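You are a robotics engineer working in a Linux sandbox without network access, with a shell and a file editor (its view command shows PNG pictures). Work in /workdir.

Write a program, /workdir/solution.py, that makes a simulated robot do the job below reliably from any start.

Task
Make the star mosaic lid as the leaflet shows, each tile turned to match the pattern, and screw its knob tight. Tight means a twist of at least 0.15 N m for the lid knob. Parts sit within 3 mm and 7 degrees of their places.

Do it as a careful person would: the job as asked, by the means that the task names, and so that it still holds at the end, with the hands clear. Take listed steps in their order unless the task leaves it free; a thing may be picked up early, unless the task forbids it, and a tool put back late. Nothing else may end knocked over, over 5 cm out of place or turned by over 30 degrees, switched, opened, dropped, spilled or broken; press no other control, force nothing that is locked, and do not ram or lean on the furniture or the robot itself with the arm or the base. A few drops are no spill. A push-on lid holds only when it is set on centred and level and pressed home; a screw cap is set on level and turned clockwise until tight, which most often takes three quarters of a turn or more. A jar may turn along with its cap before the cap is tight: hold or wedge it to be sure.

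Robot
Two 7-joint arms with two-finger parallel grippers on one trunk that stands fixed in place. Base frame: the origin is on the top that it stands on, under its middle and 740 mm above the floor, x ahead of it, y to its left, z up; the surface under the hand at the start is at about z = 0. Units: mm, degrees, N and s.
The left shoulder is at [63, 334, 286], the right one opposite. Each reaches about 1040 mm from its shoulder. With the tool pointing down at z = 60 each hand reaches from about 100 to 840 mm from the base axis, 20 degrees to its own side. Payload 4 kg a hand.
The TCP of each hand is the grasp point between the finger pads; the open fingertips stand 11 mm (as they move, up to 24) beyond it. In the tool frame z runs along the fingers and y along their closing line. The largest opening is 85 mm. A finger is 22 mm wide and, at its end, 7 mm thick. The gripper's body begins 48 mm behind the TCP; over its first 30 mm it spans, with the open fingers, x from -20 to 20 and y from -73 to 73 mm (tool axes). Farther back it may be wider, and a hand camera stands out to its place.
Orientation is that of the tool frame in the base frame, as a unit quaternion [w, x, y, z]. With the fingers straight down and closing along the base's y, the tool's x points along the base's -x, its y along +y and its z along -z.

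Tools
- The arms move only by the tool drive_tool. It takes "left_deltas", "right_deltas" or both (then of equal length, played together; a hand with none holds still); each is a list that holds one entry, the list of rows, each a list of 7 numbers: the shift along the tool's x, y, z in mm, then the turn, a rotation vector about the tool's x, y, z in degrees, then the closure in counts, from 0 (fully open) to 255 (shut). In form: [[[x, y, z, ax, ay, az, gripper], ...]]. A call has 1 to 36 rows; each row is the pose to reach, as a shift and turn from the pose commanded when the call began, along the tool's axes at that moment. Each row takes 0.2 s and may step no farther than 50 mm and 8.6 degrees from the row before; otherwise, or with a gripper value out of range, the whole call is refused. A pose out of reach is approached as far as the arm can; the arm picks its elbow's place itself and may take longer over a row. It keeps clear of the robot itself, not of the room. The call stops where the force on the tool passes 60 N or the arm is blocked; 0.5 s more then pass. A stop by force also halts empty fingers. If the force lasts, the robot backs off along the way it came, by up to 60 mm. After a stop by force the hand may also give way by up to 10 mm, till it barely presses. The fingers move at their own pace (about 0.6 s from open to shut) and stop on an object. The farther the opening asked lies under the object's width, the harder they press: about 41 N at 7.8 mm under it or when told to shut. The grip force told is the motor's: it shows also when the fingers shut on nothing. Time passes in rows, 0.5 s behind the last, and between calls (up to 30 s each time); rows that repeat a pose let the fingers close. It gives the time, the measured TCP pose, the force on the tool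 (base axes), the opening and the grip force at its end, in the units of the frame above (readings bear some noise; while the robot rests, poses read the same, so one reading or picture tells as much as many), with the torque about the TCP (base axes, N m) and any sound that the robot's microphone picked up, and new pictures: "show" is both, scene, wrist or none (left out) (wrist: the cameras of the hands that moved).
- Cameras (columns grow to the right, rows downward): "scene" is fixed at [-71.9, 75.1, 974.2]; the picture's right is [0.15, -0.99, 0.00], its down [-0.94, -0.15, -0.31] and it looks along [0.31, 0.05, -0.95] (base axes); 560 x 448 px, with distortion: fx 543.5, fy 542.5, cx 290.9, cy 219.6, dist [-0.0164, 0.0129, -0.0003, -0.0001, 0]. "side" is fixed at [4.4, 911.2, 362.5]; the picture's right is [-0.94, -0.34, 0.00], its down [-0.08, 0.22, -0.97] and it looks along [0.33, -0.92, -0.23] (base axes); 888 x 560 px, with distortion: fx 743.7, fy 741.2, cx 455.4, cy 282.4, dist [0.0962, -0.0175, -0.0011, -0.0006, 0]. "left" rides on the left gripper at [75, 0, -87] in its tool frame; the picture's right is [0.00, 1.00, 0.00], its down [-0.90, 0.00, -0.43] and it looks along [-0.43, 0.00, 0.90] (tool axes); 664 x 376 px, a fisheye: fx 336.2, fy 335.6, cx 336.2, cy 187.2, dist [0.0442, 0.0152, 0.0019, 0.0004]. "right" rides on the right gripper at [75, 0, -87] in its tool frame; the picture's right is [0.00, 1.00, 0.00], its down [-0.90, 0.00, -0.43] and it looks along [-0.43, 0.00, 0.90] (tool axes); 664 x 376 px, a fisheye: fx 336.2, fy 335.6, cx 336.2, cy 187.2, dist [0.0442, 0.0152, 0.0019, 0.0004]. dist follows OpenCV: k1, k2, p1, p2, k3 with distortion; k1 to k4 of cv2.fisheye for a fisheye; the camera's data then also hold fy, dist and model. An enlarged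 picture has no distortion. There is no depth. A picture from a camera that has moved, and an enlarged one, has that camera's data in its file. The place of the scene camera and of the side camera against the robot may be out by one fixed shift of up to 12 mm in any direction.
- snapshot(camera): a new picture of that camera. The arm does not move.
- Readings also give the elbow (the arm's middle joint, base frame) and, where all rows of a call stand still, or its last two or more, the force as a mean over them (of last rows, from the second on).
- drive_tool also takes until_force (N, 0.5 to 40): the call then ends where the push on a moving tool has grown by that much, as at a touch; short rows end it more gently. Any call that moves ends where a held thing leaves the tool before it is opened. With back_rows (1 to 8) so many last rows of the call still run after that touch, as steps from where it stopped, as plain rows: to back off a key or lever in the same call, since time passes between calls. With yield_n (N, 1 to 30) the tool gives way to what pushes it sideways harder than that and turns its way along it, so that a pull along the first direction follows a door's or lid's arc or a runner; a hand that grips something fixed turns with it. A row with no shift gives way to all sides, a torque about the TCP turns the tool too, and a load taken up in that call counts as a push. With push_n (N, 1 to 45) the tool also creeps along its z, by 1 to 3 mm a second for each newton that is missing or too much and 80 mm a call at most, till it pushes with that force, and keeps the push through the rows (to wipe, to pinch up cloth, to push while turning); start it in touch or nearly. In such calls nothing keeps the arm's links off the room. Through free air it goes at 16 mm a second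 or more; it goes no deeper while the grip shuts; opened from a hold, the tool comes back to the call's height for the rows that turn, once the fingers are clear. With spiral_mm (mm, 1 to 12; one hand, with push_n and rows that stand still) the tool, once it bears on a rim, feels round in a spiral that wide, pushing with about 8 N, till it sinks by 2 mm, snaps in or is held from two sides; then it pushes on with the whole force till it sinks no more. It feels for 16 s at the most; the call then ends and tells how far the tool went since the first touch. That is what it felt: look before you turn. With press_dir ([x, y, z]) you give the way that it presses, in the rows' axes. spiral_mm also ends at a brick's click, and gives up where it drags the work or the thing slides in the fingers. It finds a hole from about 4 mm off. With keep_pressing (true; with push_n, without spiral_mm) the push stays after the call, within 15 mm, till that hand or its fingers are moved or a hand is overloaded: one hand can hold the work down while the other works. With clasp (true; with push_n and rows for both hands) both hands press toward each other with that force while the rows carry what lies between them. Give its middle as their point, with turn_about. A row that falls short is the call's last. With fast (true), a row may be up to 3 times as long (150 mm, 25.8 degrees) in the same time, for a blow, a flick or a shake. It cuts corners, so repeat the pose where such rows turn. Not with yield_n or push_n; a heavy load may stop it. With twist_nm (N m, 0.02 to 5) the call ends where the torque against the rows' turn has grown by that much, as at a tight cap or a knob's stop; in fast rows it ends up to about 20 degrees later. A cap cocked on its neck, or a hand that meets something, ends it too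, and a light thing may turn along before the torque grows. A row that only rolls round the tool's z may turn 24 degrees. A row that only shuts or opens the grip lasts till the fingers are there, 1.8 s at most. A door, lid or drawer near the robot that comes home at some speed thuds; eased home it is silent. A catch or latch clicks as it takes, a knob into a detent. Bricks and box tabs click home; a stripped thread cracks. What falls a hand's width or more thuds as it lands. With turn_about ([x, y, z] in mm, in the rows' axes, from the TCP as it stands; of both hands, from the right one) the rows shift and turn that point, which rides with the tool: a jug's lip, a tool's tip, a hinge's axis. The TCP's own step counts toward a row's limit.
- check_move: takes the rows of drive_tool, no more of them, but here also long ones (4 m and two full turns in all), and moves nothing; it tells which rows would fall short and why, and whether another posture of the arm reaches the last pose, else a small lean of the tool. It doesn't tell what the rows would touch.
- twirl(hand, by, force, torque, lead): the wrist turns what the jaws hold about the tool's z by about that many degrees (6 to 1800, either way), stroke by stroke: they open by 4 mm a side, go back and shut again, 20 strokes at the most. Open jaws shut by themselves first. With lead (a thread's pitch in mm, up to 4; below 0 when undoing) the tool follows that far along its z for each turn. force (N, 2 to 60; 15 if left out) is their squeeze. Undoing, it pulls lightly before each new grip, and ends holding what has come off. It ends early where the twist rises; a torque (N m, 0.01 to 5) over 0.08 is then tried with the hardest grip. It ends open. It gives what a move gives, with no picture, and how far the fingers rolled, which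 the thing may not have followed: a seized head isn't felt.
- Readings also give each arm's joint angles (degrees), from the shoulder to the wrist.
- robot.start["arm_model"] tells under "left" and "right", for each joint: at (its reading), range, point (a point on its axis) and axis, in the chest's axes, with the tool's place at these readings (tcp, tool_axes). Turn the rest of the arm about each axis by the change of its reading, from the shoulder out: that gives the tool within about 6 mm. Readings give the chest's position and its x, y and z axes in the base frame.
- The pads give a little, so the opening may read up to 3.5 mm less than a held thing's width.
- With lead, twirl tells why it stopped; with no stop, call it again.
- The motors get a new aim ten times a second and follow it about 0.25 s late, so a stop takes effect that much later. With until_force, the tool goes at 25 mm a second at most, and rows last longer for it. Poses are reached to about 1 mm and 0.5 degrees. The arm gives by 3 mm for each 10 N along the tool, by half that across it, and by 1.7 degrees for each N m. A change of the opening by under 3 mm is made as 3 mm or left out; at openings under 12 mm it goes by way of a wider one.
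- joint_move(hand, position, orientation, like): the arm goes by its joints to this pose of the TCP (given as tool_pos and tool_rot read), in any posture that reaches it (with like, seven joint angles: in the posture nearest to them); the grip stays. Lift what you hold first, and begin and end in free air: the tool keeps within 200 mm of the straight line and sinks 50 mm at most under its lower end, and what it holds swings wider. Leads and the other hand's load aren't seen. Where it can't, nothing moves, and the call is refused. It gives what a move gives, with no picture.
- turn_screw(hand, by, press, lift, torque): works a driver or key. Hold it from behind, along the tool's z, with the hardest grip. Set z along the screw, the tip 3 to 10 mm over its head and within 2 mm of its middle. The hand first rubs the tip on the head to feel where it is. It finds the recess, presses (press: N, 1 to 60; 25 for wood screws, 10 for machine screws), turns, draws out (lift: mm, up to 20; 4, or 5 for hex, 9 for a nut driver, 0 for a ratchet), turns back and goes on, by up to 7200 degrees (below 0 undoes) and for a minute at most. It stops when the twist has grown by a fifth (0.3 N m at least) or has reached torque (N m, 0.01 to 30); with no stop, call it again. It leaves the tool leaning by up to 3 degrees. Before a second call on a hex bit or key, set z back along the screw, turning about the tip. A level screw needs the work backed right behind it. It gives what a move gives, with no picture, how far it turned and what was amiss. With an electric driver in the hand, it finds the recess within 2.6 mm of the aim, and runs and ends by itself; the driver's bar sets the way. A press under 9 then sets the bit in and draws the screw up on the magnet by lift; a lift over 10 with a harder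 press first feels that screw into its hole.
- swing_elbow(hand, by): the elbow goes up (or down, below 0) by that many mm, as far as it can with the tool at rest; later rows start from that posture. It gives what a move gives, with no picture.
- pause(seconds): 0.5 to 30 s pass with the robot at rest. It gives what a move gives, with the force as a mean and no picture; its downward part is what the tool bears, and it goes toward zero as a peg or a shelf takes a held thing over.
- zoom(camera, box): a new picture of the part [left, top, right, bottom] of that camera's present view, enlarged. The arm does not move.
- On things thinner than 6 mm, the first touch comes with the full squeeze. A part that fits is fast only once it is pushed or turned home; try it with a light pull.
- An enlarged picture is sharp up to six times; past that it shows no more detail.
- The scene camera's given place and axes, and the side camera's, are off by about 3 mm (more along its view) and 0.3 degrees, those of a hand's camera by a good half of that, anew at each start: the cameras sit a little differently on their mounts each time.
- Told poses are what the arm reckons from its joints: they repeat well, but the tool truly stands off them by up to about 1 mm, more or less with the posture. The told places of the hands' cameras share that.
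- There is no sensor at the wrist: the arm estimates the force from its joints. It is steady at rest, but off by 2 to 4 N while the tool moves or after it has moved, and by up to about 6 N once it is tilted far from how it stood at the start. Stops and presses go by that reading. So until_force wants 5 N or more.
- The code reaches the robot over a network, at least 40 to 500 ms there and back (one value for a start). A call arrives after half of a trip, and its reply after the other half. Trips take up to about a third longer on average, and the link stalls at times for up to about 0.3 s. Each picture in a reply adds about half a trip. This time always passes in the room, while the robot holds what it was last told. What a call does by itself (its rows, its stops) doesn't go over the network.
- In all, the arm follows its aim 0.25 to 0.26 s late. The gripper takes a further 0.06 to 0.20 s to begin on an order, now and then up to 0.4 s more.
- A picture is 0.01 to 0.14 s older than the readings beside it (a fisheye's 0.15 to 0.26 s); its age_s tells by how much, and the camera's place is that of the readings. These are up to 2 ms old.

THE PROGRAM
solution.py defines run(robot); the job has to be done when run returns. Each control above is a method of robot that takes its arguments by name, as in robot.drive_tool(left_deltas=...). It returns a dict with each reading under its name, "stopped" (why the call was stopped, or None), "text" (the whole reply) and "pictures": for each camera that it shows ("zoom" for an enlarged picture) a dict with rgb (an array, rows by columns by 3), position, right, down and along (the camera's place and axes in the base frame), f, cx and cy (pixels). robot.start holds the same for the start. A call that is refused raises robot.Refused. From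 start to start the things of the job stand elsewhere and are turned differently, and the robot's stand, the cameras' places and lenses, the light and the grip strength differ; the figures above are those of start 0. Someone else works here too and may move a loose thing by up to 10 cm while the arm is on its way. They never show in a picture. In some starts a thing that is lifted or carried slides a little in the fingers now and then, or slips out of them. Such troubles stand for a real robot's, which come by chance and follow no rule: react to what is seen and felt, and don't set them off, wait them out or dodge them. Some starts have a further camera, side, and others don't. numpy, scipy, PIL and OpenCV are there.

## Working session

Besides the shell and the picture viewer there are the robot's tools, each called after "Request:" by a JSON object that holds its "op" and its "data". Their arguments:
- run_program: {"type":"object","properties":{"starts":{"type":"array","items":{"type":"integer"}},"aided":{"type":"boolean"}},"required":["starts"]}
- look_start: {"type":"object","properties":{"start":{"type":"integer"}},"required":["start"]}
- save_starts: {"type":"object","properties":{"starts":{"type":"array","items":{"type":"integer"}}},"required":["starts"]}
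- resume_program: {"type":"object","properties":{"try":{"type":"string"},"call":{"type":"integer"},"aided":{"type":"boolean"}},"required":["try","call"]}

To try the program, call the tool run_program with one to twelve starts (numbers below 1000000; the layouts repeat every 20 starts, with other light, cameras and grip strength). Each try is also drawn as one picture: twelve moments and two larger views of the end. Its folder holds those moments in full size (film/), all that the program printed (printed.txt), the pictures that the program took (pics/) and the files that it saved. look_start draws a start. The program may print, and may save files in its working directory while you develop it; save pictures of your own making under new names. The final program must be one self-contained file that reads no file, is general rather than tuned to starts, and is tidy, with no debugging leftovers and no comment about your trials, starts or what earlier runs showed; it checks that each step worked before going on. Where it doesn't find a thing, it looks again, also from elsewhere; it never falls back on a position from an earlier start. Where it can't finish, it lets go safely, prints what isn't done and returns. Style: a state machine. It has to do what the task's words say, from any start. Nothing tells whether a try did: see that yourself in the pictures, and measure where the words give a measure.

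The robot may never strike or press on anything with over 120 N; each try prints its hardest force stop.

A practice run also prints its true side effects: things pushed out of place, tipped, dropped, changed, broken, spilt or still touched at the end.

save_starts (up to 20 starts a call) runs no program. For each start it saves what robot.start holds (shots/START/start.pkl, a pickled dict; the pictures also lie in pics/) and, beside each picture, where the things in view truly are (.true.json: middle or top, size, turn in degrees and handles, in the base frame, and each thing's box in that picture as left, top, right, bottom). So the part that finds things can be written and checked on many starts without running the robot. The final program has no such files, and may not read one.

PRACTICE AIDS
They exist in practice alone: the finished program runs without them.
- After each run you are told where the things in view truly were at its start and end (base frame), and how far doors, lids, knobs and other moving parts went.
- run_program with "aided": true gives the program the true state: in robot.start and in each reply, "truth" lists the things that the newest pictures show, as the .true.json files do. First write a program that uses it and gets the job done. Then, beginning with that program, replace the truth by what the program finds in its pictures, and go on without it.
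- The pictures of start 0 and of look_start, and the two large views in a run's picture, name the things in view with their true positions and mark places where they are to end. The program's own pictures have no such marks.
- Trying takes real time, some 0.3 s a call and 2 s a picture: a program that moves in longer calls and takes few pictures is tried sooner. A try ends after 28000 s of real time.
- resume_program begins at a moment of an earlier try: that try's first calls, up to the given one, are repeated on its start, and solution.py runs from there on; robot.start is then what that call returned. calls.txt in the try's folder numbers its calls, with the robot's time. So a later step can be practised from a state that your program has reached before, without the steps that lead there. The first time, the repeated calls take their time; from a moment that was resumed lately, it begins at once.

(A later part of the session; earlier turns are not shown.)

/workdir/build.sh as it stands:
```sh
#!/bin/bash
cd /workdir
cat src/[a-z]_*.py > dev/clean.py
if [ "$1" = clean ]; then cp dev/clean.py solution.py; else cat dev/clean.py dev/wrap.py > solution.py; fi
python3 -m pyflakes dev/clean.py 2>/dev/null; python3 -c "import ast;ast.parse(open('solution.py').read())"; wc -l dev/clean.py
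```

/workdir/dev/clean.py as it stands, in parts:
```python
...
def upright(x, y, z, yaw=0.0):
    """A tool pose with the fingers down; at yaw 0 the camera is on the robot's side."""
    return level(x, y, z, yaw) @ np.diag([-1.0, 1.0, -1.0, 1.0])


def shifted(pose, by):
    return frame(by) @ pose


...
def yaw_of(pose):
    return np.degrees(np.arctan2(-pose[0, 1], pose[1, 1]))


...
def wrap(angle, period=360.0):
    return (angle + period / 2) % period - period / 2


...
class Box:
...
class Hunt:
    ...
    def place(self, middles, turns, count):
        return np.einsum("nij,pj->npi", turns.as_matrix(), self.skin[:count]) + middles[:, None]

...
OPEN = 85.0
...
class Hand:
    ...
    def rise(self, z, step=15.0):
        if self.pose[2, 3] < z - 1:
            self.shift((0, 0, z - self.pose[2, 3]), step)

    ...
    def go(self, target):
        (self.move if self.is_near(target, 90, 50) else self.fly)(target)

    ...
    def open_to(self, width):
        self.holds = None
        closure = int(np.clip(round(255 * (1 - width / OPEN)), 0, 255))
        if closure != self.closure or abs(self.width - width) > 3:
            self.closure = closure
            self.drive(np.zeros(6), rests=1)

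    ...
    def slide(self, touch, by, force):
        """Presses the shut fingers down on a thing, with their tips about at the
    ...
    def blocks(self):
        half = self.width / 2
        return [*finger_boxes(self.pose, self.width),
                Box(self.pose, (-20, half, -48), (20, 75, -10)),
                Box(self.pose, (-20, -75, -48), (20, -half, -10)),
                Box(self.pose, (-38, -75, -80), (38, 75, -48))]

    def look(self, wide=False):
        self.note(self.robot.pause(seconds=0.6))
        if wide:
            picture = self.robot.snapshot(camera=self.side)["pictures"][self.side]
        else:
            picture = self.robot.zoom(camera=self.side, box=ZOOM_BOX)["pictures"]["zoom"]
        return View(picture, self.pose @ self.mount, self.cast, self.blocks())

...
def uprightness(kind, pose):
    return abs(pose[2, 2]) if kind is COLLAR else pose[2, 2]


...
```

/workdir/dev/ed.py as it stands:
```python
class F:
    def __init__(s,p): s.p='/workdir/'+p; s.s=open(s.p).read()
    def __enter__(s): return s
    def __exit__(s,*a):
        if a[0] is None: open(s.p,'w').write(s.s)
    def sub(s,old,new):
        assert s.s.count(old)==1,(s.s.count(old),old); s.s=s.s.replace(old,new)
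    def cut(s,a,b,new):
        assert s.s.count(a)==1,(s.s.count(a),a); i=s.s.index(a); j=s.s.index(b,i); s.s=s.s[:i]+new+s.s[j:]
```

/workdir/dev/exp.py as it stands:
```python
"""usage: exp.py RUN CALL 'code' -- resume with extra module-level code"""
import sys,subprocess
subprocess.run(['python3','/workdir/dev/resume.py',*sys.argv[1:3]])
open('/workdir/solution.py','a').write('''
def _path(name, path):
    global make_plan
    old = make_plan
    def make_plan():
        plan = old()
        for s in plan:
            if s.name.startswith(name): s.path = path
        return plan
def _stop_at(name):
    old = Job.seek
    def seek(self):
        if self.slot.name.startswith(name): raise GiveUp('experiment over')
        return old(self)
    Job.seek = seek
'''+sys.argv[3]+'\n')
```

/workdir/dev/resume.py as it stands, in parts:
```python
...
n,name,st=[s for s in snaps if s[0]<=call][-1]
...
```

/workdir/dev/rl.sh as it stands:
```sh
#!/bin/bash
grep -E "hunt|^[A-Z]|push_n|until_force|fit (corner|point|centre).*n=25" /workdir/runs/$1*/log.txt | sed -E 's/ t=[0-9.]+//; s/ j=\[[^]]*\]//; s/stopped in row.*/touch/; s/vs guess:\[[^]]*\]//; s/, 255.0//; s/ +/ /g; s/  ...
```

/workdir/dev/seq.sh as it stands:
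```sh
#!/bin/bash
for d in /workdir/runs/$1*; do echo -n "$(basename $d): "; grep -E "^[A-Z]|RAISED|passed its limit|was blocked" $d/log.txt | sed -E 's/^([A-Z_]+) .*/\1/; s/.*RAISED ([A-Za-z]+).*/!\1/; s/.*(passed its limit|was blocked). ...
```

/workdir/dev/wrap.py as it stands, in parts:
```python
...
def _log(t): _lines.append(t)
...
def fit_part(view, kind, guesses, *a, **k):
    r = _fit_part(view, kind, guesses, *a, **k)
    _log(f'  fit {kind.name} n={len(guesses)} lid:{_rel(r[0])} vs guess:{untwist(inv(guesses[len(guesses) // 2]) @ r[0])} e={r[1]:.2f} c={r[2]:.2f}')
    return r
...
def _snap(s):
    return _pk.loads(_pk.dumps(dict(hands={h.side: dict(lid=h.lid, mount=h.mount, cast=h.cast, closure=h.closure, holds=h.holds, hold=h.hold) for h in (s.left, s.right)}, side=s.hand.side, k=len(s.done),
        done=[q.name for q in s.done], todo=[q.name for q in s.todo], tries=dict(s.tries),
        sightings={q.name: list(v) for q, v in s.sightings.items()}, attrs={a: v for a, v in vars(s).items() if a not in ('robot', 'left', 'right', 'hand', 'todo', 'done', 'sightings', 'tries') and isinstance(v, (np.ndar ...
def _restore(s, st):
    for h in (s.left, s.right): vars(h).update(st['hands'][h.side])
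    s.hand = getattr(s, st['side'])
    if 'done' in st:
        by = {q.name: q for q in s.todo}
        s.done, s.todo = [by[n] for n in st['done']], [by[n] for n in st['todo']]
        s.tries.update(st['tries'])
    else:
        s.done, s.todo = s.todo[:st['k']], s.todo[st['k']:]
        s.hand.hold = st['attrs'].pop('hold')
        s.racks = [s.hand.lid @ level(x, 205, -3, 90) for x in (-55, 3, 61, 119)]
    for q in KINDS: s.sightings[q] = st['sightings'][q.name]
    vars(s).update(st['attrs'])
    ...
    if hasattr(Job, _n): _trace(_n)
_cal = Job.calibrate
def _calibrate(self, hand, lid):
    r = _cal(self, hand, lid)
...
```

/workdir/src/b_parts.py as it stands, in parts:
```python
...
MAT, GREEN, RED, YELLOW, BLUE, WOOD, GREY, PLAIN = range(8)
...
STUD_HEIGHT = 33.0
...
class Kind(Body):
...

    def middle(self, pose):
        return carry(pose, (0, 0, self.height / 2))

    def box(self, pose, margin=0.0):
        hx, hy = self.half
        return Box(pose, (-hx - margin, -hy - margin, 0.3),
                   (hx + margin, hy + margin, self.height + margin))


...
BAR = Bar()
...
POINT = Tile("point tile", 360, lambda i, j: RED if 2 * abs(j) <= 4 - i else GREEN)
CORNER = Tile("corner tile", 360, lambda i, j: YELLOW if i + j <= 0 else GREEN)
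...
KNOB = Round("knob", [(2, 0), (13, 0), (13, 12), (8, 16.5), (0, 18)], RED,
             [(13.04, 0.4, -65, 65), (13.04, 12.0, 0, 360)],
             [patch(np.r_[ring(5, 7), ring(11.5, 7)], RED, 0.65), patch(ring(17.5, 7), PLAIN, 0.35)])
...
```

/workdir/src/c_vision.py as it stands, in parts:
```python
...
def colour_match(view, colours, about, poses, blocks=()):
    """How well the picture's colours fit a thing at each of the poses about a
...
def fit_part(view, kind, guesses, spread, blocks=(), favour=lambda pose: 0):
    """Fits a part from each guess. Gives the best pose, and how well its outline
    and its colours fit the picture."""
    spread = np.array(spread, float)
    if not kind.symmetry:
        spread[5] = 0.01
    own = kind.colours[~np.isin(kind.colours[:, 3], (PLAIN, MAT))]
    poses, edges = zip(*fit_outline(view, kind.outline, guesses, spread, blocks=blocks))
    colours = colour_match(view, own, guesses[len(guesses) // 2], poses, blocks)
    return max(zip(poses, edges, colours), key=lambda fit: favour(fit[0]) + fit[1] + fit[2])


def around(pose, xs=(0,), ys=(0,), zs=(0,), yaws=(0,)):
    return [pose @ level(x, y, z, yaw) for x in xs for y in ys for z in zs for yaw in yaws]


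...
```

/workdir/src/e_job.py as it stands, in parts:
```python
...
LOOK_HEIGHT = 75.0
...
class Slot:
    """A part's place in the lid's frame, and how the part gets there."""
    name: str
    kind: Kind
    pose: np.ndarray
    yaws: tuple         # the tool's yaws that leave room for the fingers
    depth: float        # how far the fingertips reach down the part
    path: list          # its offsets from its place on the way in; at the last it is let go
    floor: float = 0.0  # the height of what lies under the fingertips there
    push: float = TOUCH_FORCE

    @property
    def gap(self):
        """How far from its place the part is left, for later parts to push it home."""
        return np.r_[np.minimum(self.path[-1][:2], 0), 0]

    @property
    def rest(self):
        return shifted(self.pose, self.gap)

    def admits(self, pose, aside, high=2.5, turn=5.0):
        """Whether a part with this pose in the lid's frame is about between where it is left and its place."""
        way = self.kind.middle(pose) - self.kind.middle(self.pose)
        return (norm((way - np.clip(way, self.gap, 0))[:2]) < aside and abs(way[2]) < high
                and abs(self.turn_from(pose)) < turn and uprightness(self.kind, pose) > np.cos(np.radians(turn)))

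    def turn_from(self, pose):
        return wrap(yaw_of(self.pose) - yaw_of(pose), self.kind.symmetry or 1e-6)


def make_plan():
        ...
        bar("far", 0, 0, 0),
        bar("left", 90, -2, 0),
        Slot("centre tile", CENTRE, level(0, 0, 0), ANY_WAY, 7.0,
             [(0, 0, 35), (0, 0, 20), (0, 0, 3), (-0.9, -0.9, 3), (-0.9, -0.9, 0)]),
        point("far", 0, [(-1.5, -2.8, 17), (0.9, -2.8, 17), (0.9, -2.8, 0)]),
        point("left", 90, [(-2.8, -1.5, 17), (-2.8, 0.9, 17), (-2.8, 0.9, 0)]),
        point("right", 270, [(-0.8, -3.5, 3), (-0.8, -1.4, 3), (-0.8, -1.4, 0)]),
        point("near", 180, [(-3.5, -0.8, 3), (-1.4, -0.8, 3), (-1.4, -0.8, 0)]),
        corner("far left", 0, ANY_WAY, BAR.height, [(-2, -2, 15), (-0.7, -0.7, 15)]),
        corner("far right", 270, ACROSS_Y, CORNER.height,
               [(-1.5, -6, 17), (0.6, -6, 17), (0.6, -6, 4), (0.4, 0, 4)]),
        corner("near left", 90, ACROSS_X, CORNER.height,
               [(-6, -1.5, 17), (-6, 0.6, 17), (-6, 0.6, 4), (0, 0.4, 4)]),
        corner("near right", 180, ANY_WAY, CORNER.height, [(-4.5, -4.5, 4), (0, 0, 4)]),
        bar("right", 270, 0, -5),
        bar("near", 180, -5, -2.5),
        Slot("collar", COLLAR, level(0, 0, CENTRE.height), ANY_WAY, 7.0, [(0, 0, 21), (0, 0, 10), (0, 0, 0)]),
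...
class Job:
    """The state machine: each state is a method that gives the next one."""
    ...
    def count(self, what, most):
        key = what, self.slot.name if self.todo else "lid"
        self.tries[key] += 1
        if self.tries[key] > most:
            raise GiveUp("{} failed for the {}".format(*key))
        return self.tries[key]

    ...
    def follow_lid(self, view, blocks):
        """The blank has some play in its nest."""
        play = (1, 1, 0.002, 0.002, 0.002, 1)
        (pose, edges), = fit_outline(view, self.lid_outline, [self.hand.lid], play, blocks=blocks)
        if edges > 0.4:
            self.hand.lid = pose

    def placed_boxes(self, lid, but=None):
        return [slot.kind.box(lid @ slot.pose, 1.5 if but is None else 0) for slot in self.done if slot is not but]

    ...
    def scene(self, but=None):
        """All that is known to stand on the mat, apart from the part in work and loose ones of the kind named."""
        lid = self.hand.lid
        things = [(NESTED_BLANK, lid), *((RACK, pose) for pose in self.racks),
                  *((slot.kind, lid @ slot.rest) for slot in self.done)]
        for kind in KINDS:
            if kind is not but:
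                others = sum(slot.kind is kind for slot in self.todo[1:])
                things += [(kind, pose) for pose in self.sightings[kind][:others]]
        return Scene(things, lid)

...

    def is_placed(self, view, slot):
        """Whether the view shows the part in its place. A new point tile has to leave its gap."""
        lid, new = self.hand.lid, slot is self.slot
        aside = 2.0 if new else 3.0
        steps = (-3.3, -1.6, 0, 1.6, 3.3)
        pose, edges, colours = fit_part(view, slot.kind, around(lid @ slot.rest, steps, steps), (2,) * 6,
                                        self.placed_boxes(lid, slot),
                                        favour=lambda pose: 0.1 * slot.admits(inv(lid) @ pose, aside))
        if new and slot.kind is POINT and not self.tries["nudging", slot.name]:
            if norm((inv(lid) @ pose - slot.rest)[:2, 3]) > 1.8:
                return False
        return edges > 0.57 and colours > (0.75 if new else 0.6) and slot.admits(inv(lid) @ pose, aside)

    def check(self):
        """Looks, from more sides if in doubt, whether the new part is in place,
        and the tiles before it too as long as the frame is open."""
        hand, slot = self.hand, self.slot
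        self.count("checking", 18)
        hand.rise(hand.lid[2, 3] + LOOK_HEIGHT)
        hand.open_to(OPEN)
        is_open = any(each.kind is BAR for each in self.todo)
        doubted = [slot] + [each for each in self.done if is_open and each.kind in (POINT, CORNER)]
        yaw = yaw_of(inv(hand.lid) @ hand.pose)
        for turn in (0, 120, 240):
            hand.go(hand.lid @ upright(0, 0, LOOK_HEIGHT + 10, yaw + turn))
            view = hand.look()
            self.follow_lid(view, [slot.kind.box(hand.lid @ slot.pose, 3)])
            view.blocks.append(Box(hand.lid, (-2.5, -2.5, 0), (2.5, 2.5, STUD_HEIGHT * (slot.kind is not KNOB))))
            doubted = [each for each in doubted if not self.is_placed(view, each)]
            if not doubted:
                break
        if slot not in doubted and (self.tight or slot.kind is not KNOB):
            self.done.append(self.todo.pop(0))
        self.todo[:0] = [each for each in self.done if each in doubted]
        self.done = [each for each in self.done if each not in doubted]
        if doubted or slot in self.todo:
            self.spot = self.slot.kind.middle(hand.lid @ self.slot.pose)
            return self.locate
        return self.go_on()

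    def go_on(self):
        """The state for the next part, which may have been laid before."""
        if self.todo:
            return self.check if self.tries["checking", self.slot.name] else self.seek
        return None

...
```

```bash
cd /workdir; PYTHONPATH=dev python3 - <<'E'
from ed import F
with F('src/b_parts.py') as f:
    f.sub("""    def middle(self, pose):
""","""    @property
    def own_colours(self):
        return self.colours[~np.isin(self.colours[:, 3], (PLAIN, MAT))]

    def middle(self, pose):
""")
with F('src/c_vision.py') as f:
    f.sub("""    own = kind.colours[~np.isin(kind.colours[:, 3], (PLAIN, MAT))]
""","")
    f.sub("colour_match(view, own, guesses","colour_match(view, kind.own_colours, guesses")
with F('src/e_job.py') as f:
    f.cut("    @property\n    def gap(self):","    def turn_from(self",'''    def __post_init__(self):
        self.gap = np.r_[np.minimum(self.path[-1][:2], 0), 0]   # what is left for later parts to push home
        self.rest = shifted(self.pose, self.gap)
        self.lies = self.rest                                   # where the placed part was last seen

    def stray(self, pose):
        """The way to a part with this pose in the lid's frame, from between where it is left and its place."""
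        way = self.kind.middle(pose) - self.kind.middle(self.pose)
        return way - np.clip(way, self.gap, 0)

    def admits(self, pose, aside, high=2.5, turn=5.0):
        way = self.stray(pose)
        return (norm(way[:2]) < aside and abs(way[2]) < high and abs(self.turn_from(pose)) < turn
                and uprightness(self.kind, pose) > np.cos(np.radians(turn)))

''')
    f.sub("lid @ slot.rest) for slot in self.done)]","lid @ slot.lies) for slot in self.done)]")
    f.cut("    def is_placed(self","    def go_on(self",'''    def trace(self, view, slot):
        """Notes by its colours where a tile lies that is free to slide."""
        lid, span = self.hand.lid, np.arange(-12.0, 13.0)
        poses = np.array(around(slot.rest, span, span))
        match = colour_match(view, slot.kind.own_colours, lid @ slot.rest, lid @ poses, self.placed_boxes(lid, slot))
        slot.lies = poses[np.argmax(match - 0.02 * norm([slot.stray(pose) for pose in poses], axis=1))]

    def is_placed(self, view, slot):
        """Whether the view shows the part in its place. A new point tile has to leave its gap."""
        lid, new = self.hand.lid, slot is self.slot
        aside = 2.0 if new else 3.0
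        if slot.kind in (POINT, CORNER):
            self.trace(view, slot)
            if not slot.admits(slot.lies, 2.9):
                return False
        steps = (-3.3, -1.6, 0, 1.6, 3.3)
        pose, edges, colours = fit_part(view, slot.kind, around(lid @ slot.rest, steps, steps), (2,) * 6,
                                        self.placed_boxes(lid, slot),
                                        favour=lambda pose: 0.1 * slot.admits(inv(lid) @ pose, aside))
        if new and slot.kind is POINT and not self.tries["nudging", slot.name]:
            if norm((inv(lid) @ pose - slot.rest)[:2, 3]) > 1.8:
                return False
        return edges > 0.57 and colours > (0.75 if new else 0.6) and slot.admits(inv(lid) @ pose, aside)

    def check(self):
        """Looks, from more sides if in doubt, whether the new part is in place,
        and the tiles before it too as long as the frame is open."""
        hand, slot = self.hand, self.slot
        self.count("checking", 18)
        hand.rise(hand.lid[2, 3] + LOOK_HEIGHT)
        hand.open_to(OPEN)
        is_open = any(each.kind is BAR for each in self.todo)
        doubted = [slot] + [each for each in self.done if is_open and each.kind in (POINT, CORNER)]
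        yaw = yaw_of(inv(hand.lid) @ hand.pose)
        for turn in (0, 120, 240):
            hand.go(hand.lid @ upright(0, 0, LOOK_HEIGHT + 10, yaw + turn))
            view = hand.look()
            self.follow_lid(view, [slot.kind.box(hand.lid @ slot.pose, 3)])
            view.blocks.append(Box(hand.lid, (-2.5, -2.5, 0), (2.5, 2.5, STUD_HEIGHT * (slot.kind is not KNOB))))
            doubted = [each for each in doubted if not self.is_placed(view, each)]
            if not doubted:
                break
        if slot not in doubted and (self.tight or slot.kind is not KNOB):
            self.done = [each for each in self.done if each not in doubted] + [self.todo.pop(0)]
            self.todo[:0] = doubted[::-1]
            if not doubted:
                return self.go_on()
        self.spot = self.slot.kind.middle(hand.lid @ self.slot.pose)
        return self.locate

''')
    f.sub("""            self.done.append(self.todo.pop(0))
            return self.go_on()
""","""            slot.lies = in_lid
            self.done.append(self.todo.pop(0))
            return self.go_on()
""")
s=open('dev/wrap.py').read()
s=s.replace("done=[q.name for q in s.done], todo","lies={q.name: q.lies for q in s.done}, done=[q.name for q in s.done], todo")
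s=s.replace("        s.tries.update(st['tries'])\n","        s.tries.update(st['tries'])\n        for n, p in st.get('lies', {}).items(): by[n].lies = p\n")
s=s.replace("_cal = Job.calibrate\n","""_tr = Job.trace
def _trace2(self, view, slot):
    _tr(self, view, slot); _log(f'  trace {slot.name} {(slot.lies - slot.pose)[:2, 3]}')
Job.trace = _trace2
_cal = Job.calibrate
""")
open('dev/wrap.py','w').write(s)
E
python3 dev/exp.py 019_start33 298 "_path('far left',[(-2,-2,15),(-2,-2,15)]); _stop_at('near left')"
```

```text
1597 dev/clean.py
resume at call 297 grasp 7
```

Request:
{"op": "resume_program", "data": {"try": "019_start33", "call": 297}}

```text
start 33: the program ran to its end; ended at 1016 s after 141 calls; force stops 0; side effects: none; picture: runs/021_start33/film.png
truly, at the start (base frame, mm): frame bar middle [217.0, 230.0, 44.0], turned -90.0 degrees; frame bar middle [275.0, 230.0, 44.0], turned -90.0 degrees; frame bar middle [333.0, 230.0, 44.0], turned -90.0 degrees; frame bar middle [391.0, 230.0, 44.0], turned -90.0 degrees; centre tile middle [282.0, -168.0, 34.0], turned -90.0 degrees; point tile middle [212.0, -100.0, 34.0], turned 0.0 degrees; point tile middle [212.0, -236.0, 34.0], turned -90.0 degrees; point tile middle [282.0, -236.0, 34.0], turned -180.0 degrees; point tile middle [352.0, -168.0, 34.0], turned -90.0 degrees; corner tile middle [212.0, -168.0, 34.0], turned 90.0 degrees; corner tile middle [282.0, -100.0, 34.0], turned 0.0 degrees; corner tile middle [352.0, -100.0, 34.0], turned -90.0 degrees; corner tile middle [352.0, -236.0, 34.0], turned 0.0 degrees; wooden collar middle [407.0, 60.0, 32.0], turned -90.0 degrees; lid knob middle [407.0, -10.0, 36.0], turned -90.0 degrees; mosaic lid leaflet middle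 [584.0, 93.0, 133.0], turned -91.0 degrees
truly, at the end (base frame, mm): frame bar middle [217.0, 230.0, 44.0], turned -90.0 degrees; frame bar middle [325.0, 32.0, 47.0], turned -90.0 degrees; frame bar middle [333.0, 230.0, 44.0], turned -90.0 degrees; frame bar middle [266.0, 78.0, 47.0], turned 0.0 degrees; centre tile middle [272.0, 25.0, 46.0], turned -91.0 degrees; point tile middle [272.0, -5.0, 46.0], turned 179.0 degrees; point tile middle [241.0, 24.0, 46.0], turned 90.0 degrees; point tile middle [269.0, 56.0, 46.0], turned -1.0 degrees; point tile middle [303.0, 25.0, 46.0], turned -90.0 degrees; corner tile middle [302.0, -5.0, 46.0], turned -90.0 degrees; corner tile middle [301.0, 56.0, 46.0], turned -2.0 degrees; corner tile middle [352.0, -100.0, 34.0], turned -90.0 degrees; corner tile middle [352.0, -236.0, 34.0], turned 0.0 degrees; wooden collar middle [407.0, 60.0, 32.0], turned -90.0 degrees; lid knob middle [407.0, -10.0, 36.0], turned -90.0 degrees; white tray middle [177.0, -785.0, 15.0], turned -90.0 degrees
Giving up: experiment over
Not done: near left corner tile, near right corner tile, right bar, near bar, collar, knob
calls 438 real 220 {}
```

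```bash
cd /workdir; W=900 dev/seq.sh 021; dev/rl.sh 021 50; grep trace runs/021*/log.txt | tail -8
```

```text
021_start33: GRASP BRING INSERT CHECK LOCATE NUDGE CHECK LOCATE RESCUE DRAG_FREE CHECK .FINISH 

GRASP far left corner tile
 #299 r n=12 d=[0.1, 0.3, 34.4, -0.0, 0.0, -0.0, 117.0] {'until_force': 9.0} -> p=[282.2, -99.8, 60.1] F=[0.9, -1.3, 0.9] w=46.1
BRING far left corner tile
INSERT far left corner tile
 #307 r n=13 d=[-0.6, 0.4, 24.3, -0.0, -0.0, 0.0] {'until_force': 9.0} -> p=[300.7, 54.3, 87.8] F=[-0.1, -0.3, -0.2] w=30.0
CHECK far left corner tile
 fit corner tile n=25 lid:[28.21 32.48 -3.4 0.47 -0.2 -1.23] e=0.43 c=0.86
LOCATE far left corner tile
 hunt corner tile about [303. 56.] mid=[300.68 53.14 52.95] x=[ 0.96 -0.11 -0.24] up=[0.26 0.48 0.84] score=1.17
NUDGE far left corner tile
 #352 r n=15 d=[-0.0, -0.1, 28.3, 0.0, 0.0, -0.0] {'until_force': 6.0} -> p=[300.8, 53.5, 86.9] F=[1.0, -1.2, 1.7] w=0.0 STOP touch
 #353 r n=5 d=[-0.3, 3.0, 0.0, -0.0, -0.0, 1.9] {'push_n': 9.0} -> p=[302.0, 56.0, 85.1] F=[0.1, 0.3, 9.6] w=0.0
CHECK far left corner tile
 fit corner tile n=25 lid:[29.68 30.59 0.48 -0.4 -0.21 -1.78] e=0.47 c=0.65
LOCATE far left corner tile
 hunt corner tile about [303. 56.] mid=[301.04 53.52 51.91] x=[ 0.98 -0.06 -0.18] up=[0.18 0.46 0.87] score=1.04
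RESCUE far left corner tile
DRAG_FREE far left corner tile
 #394 r n=12 d=[-0.0, -0.0, 23.8, -0.0, 0.0, -0.0] {'until_force': 6.0} -> p=[301.2, 53.5, 80.6] F=[0.3, -1.9, -0.9] w=0.0
CHECK far left corner tile
 fit corner tile n=25 lid:[26.91 30.07 -2.09 -0.66 4.47 -2.5 ] e=0.65 c=0.99
SEEK far right corner tile
GRASP far right corner tile
 #414 l n=12 d=[0.1, -0.1, 34.9, -0.0, 0.0, 0.0, 117.0] {'until_force': 9.0} -> p=[211.9, -168.2, 60.1] F=[-0.7, 0.0, -2.1] w=46.1
BRING far right corner tile
INSERT far right corner tile
 #422 l n=11 d=[-0.8, 0.2, 21.8, -0.0, 0.0, -0.0] {'until_force': 9.0} -> p=[301.5, -11.3, 89.6] F=[-2.2, -1.7, -1.8] w=30.0
 #427 l n=3 d=[2.1, 0.0, 0.0, -0.0, 0.0, -0.0] {'until_force': 9.0} -> p=[302.6, -10.7, 89.7] F=[-2.8, -1.2, -1.8] w=30.0
 #428 l n=12 d=[-0.0, -0.0, 11.8, -0.0, 0.0, -0.0] {'until_force': 9.0} -> p=[303.0, -10.8, 77.5] F=[-1.7, -1.5, -1.8] w=30.0
 #429 l n=7 d=[-0.2, -6.0, -0.0, -0.0, 0.0, -0.0] {'until_force': 9.0} -> p=[302.7, -5.1, 77.4] F=[-1.0, -1.8, -2.4] w=30.0
CHECK far right corner tile
 fit corner tile n=25 lid:[ 29.65 -30.87 -0.36 0.17 0.04 -90.26] e=0.98 c=1.00
FINISH near left corner tile
  trace near point tile [-0.4 -1.8]
  trace far left corner tile [-0.7 -2.7]
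  trace far right corner tile [-1.  0.]
  trace far point tile [0.  0.2]
  trace left point tile [-2.8  0. ]
  trace right point tile [-0.8 -0.4]
  trace near point tile [-0.4 -0.8]
  trace far left corner tile [-1.7 -0.7]
```

```bash
cd /workdir; python3 dev/exp.py 019_start33 298 "_path('far left',[(-2,-2,15),(0.9,0.9,15)]); _stop_at('far right')"
```

```text
1597 dev/clean.py
resume at call 297 grasp 7
```

Request:
{"op": "resume_program", "data": {"try": "019_start33", "call": 297}}

```text
start 33: the program ran to its end; ended at 743 s after 21 calls; force stops 0; side effects: none; picture: runs/022_start33/film.png
truly, at the start (base frame, mm): frame bar middle [217.0, 230.0, 44.0], turned -90.0 degrees; frame bar middle [275.0, 230.0, 44.0], turned -90.0 degrees; frame bar middle [333.0, 230.0, 44.0], turned -90.0 degrees; frame bar middle [391.0, 230.0, 44.0], turned -90.0 degrees; centre tile middle [282.0, -168.0, 34.0], turned -90.0 degrees; point tile middle [212.0, -100.0, 34.0], turned 0.0 degrees; point tile middle [212.0, -236.0, 34.0], turned -90.0 degrees; point tile middle [282.0, -236.0, 34.0], turned -180.0 degrees; point tile middle [352.0, -168.0, 34.0], turned -90.0 degrees; corner tile middle [212.0, -168.0, 34.0], turned 90.0 degrees; corner tile middle [282.0, -100.0, 34.0], turned 0.0 degrees; corner tile middle [352.0, -100.0, 34.0], turned -90.0 degrees; corner tile middle [352.0, -236.0, 34.0], turned 0.0 degrees; wooden collar middle [407.0, 60.0, 32.0], turned -90.0 degrees; lid knob middle [407.0, -10.0, 36.0], turned -90.0 degrees; mosaic lid leaflet middle [584.0, 93.0, 133.0], turned -91.0 degrees
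truly, at the end (base frame, mm): frame bar middle [217.0, 230.0, 44.0], turned -90.0 degrees; frame bar middle [325.0, 32.0, 47.0], turned -90.0 degrees; frame bar middle [333.0, 230.0, 44.0], turned -90.0 degrees; frame bar middle [266.0, 78.0, 47.0], turned 0.0 degrees; centre tile middle [273.0, 25.0, 46.0], turned -91.0 degrees; point tile middle [272.0, -6.0, 46.0], turned 179.0 degrees; point tile middle [241.0, 24.0, 46.0], turned 90.0 degrees; point tile middle [270.0, 56.0, 46.0], turned 0.0 degrees; point tile middle [303.0, 22.0, 46.0], turned -90.0 degrees; corner tile middle [212.0, -168.0, 34.0], turned 90.0 degrees; corner tile middle [303.0, 55.0, 46.0], turned -1.0 degrees; corner tile middle [352.0, -100.0, 34.0], turned -90.0 degrees; corner tile middle [352.0, -236.0, 34.0], turned 0.0 degrees; wooden collar middle [407.0, 60.0, 32.0], turned -90.0 degrees; lid knob middle [407.0, -10.0, 36.0], turned -90.0 degrees; white tray middle [177.0, -785.0, 15.0], turned -90.0 degrees
Giving up: experiment over
Not done: far right corner tile, near left corner tile, near right corner tile, right bar, near bar, collar, knob
calls 318 real 40 {}
```

```bash
cd /workdir; W=900 dev/seq.sh 022; dev/rl.sh 022 30; python3 dev/exp.py 019_start33 298 "_path('far left',[(-2.6,-2.6,15),(-2.6,-2.6,15)]); _stop_at('near left')"
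```

```text
022_start33: GRASP BRING INSERT CHECK FINISH 

GRASP far left corner tile
 #299 r n=12 d=[0.5, 0.2, 34.5, -0.0, 0.0, -0.0, 117.0] {'until_force': 9.0} -> p=[282.8, -99.0, 59.9] F=[0.6, -1.6, 0.7] w=46.1
BRING far left corner tile
INSERT far left corner tile
 #306 r n=12 d=[-0.5, -0.4, 23.9, -0.0, -0.0, -0.0] {'until_force': 9.0} -> p=[301.8, 54.9, 87.0] F=[-0.8, -0.7, 0.1] w=30.0
 #309 r n=5 d=[2.9, -2.9, -0.0, 0.0, -0.0, 0.0] {'until_force': 9.0} -> p=[303.9, 57.4, 87.7] F=[0.4, -0.3, -0.4] w=30.0
CHECK far left corner tile
 fit corner tile n=25 lid:[29.74 29.65 -0.48 -0.88 -0.13 -0.29] e=0.71 c=0.92
FINISH far right corner tile
1597 dev/clean.py
resume at call 297 grasp 7
```

Request:
{"op": "resume_program", "data": {"try": "019_start33", "call": 297}}

```text
start 33: the program ran to its end; ended at 1403 s after 301 calls; force stops 0; side effects: none; picture: runs/023_start33/film.png
truly, at the start (base frame, mm): frame bar middle [217.0, 230.0, 44.0], turned -90.0 degrees; frame bar middle [275.0, 230.0, 44.0], turned -90.0 degrees; frame bar middle [333.0, 230.0, 44.0], turned -90.0 degrees; frame bar middle [391.0, 230.0, 44.0], turned -90.0 degrees; centre tile middle [282.0, -168.0, 34.0], turned -90.0 degrees; point tile middle [212.0, -100.0, 34.0], turned 0.0 degrees; point tile middle [212.0, -236.0, 34.0], turned -90.0 degrees; point tile middle [282.0, -236.0, 34.0], turned -180.0 degrees; point tile middle [352.0, -168.0, 34.0], turned -90.0 degrees; corner tile middle [212.0, -168.0, 34.0], turned 90.0 degrees; corner tile middle [282.0, -100.0, 34.0], turned 0.0 degrees; corner tile middle [352.0, -100.0, 34.0], turned -90.0 degrees; corner tile middle [352.0, -236.0, 34.0], turned 0.0 degrees; wooden collar middle [407.0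, 60.0, 32.0], turned -90.0 degrees; lid knob middle [407.0, -10.0, 36.0], turned -90.0 degrees; mosaic lid leaflet middle [584.0, 93.0, 133.0], turned -91.0 degrees
truly, at the end (base frame, mm): frame bar middle [217.0, 230.0, 44.0], turned -90.0 degrees; frame bar middle [325.0, 33.0, 47.0], turned -90.0 degrees; frame bar middle [333.0, 230.0, 44.0], turned -90.0 degrees; frame bar middle [265.0, 78.0, 47.0], turned 0.0 degrees; centre tile middle [271.0, 25.0, 46.0], turned -87.0 degrees; point tile middle [272.0, -6.0, 46.0], turned -180.0 degrees; point tile middle [241.0, 24.0, 46.0], turned 91.0 degrees; point tile middle [268.0, 56.0, 46.0], turned 0.0 degrees; point tile middle [303.0, 25.0, 46.0], turned -90.0 degrees; corner tile middle [303.0, -5.0, 46.0], turned -90.0 degrees; corner tile middle [302.0, 55.0, 46.0], turned 0.0 degrees; corner tile middle [352.0, -100.0, 34.0], turned -90.0 degrees; corner tile middle [352.0, -236.0, 34.0], turned 0.0 degrees; wooden collar middle [407.0, 60.0, 32.0], turned -90.0 degrees; lid knob middle [407.0, -10.0, 36.0], turned -90.0 degrees; white tray middle [177.0, -785.0, 15.0], turned -90.0 degrees
Giving up: experiment over
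Not done: near left corner tile, near right corner tile, right bar, near bar, collar, knob
calls 598 real 506 {}
```

```bash
cd /workdir; W=900 dev/seq.sh 023; dev/rl.sh 023 70 | grep -v -E "^(LOCATE|RESCUE|CHECK)"
```

```text
023_start33: GRASP BRING INSERT CHECK LOCATE NUDGE CHECK LOCATE RESCUE DRAG_FREE CHECK LOCATE RESCUE DRAG_FREE CHECK LOCATE RESCUE DRAG_FREE CHECK LOCATE NUDGE CHECK LOCATE NUDGE CHECK .FINISH 

GRASP far left corner tile
 #299 r n=12 d=[0.5, 0.2, 34.5, -0.0, 0.0, -0.0, 117.0] {'until_force': 9.0} -> p=[282.8, -99.0, 59.9] F=[0.6, -1.6, 0.7] w=46.1
BRING far left corner tile
INSERT far left corner tile
 #306 r n=12 d=[-0.1, 0.0, 23.8, -0.0, 0.0, 0.0] {'until_force': 9.0} -> p=[300.7, 53.7, 86.9] F=[0.3, -0.7, 0.2] w=30.0
 fit corner tile n=25 lid:[27.31 32.26 -2.96 -1.5 0.5 -0.54] e=0.43 c=0.84
 hunt corner tile about [303. 57.] mid=[300.18 53.84 53.09] x=[ 0.97 -0.05 -0.22] up=[0.22 0.49 0.84] score=1.14
NUDGE far left corner tile
 #347 r n=15 d=[0.0, 0.0, 28.1, 0.0, 0.0, 0.0] {'until_force': 6.0} -> p=[300.2, 54.0, 86.5] F=[-0.2, -0.3, 1.1] w=0.0 STOP touch
 #348 r n=6 d=[-1.2, 3.1, 0.0, 0.0, 0.0, 4.4] {'push_n': 9.0} -> p=[302.2, 57.1, 84.4] F=[-0.9, -1.7, 9.0] w=0.0
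 fit corner tile n=25 lid:[31.36 29. -0.25 -1.42 2.07 -1.71] e=0.45 c=0.75
 hunt corner tile about [303. 56.] mid=[300.05 52.48 53.84] x=[ 0.97 -0.08 -0.22] up=[0.23 0.43 0.87] score=1.11
DRAG_FREE far left corner tile
 #389 r n=12 d=[-0.0, -0.0, 23.0, -0.0, -0.0, -0.0] {'until_force': 6.0} -> p=[299.9, 52.8, 86.6] F=[1.7, -0.4, 1.1] w=0.0 STOP touch
 #390 r n=9 d=[4.7, 6.5, 0.0, -0.0, -0.0, -0.0] {'push_n': 9.0} -> p=[298.9, 50.3, 86.3] F=[4.9, 4.7, 9.2] w=0.0
 fit corner tile n=25 lid:[31.28 28.03 -0.59 -1.41 2.17 -1.15] e=0.45 c=0.77
 hunt corner tile about [303. 56.] mid=[300.63 46.67 51.67] x=[ 0.8 -0.05 -0.6 ] up=[0.61 0.05 0.79] score=1.33
DRAG_FREE far left corner tile
 #431 r n=12 d=[-0.0, -0.1, 23.0, -0.0, 0.0, 0.0] {'until_force': 6.0} -> p=[301.3, 47.3, 87.4] F=[0.9, 0.0, 1.5] w=0.0 STOP touch
 #432 r n=9 d=[-4.7, 6.5, 0.0, -0.0, 0.0, 0.0] {'push_n': 9.0} -> p=[307.1, 42.4, 83.5] F=[0.6, 0.5, 7.8] w=0.0
 fit point tile n=25 lid:[-4.3 29.59 -0.68 -0.68 0.17 88.66] e=0.87 c=1.00
 hunt corner tile about [302. 56.] mid=[298.99 45.69 52.56] x=[ 0.74 -0.08 -0.66] up=[0.67 0.01 0.75] score=1.22
DRAG_FREE far left corner tile
 #474 r n=12 d=[0.0, 0.0, 23.0, 0.0, -0.0, 0.0] {'until_force': 6.0} -> p=[298.3, 46.0, 90.4] F=[0.2, -0.3, 1.5] w=0.0 STOP touch
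 #475 r n=9 d=[-6.5, 4.7, 0.0, 0.0, -0.0, 0.0] {'push_n': 9.0} -> p=[299.2, 53.6, 76.9] F=[0.3, -4.6, 11.4] w=0.0
 fit point tile n=25 lid:[-4.05 30.6 0.13 -0.22 -0.29 90.5 ] e=0.75 c=1.00
 hunt corner tile about [303. 56.] mid=[300.43 47.79 45.39] x=[ 1. 0.04 -0.03] up=[0.03 0.02 1. ] score=1.49
NUDGE far left corner tile
 #516 r n=18 d=[-0.2, 0.0, 35.8, 0.0, -0.0, 0.0] {'until_force': 6.0} -> p=[300.6, 47.5, 77.2] F=[-0.1, -1.4, 2.6] w=0.0 STOP touch
 #517 r n=8 d=[4.5, -5.6, 0.0, -0.0, -0.0, 2.3] {'push_n': 9.0} -> p=[302.4, 54.7, 76.9] F=[-0.5, -4.3, 9.1] w=0.0
 fit corner tile n=25 lid:[29.8 28.86 -0.1 0. -0.27 -1.12] e=0.82 c=0.94
 hunt point tile about [303. 26.] mid=[302.18 16.8 45.46] x=[ 1. -0.01 -0.02] up=[0.02 0.02 1. ] score=0.96
NUDGE far point tile
 #558 r n=18 d=[0.0, 0.1, 35.7, 0.0, 0.0, 0.0] {'until_force': 6.0} -> p=[302.2, 17.4, 77.1] F=[0.0, -0.8, 1.2] w=0.0 STOP touch
 #559 r n=8 d=[0.1, 6.8, -0.0, 0.0, 0.0, 0.0] {'push_n': 9.0} -> p=[302.9, 23.0, 77.1] F=[1.2, -4.1, 8.0] w=0.0
 fit point tile n=25 lid:[30.68 -4.28 0.03 -0.07 0.03 0.13] e=0.83 c=0.99
SEEK far right corner tile
GRASP far right corner tile
 #574 l n=12 d=[0.0, 0.4, 34.4, 0.0, 0.0, -0.0, 117.0] {'until_force': 9.0} -> p=[211.6, -167.5, 59.6] F=[0.5, 0.2, 0.4] w=46.1
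BRING far right corner tile
INSERT far right corner tile
 #582 l n=12 d=[0.4, -0.1, 22.8, 0.0, 0.0, -0.0] {'until_force': 9.0} -> p=[301.2, -11.2, 89.6] F=[-0.9, -0.2, -0.9] w=30.0
 #587 l n=3 d=[2.1, 0.0, 0.0, -0.0, 0.0, -0.0] {'until_force': 9.0} -> p=[303.3, -11.1, 89.8] F=[-2.1, 0.1, -1.3] w=30.0
 #588 l n=12 d=[-0.0, 0.0, 11.9, -0.0, 0.0, -0.0] {'until_force': 9.0} -> p=[303.0, -11.0, 78.2] F=[-2.6, -0.1, -2.1] w=30.0
 #589 l n=7 d=[-0.2, -6.0, 0.0, 0.0, -0.0, 0.0] {'until_force': 9.0} -> p=[303.0, -5.1, 78.1] F=[-1.6, -0.6, -2.7] w=30.0
 fit corner tile n=25 lid:[ 30.42 -31.09 -0.49 -0.02 0.07 -89.97] e=0.99 c=1.00
FINISH near left corner tile
```

```bash
cd /workdir; sed -i 's/\[(-2, -2, 15), (-0.7, -0.7, 15)\]/[(-2, -2, 15), (-0.4, -0.4, 15)]/' src/e_job.py; ./build.sh; cp -r src dev/src_v3
```

```text
1597 dev/clean.py
```

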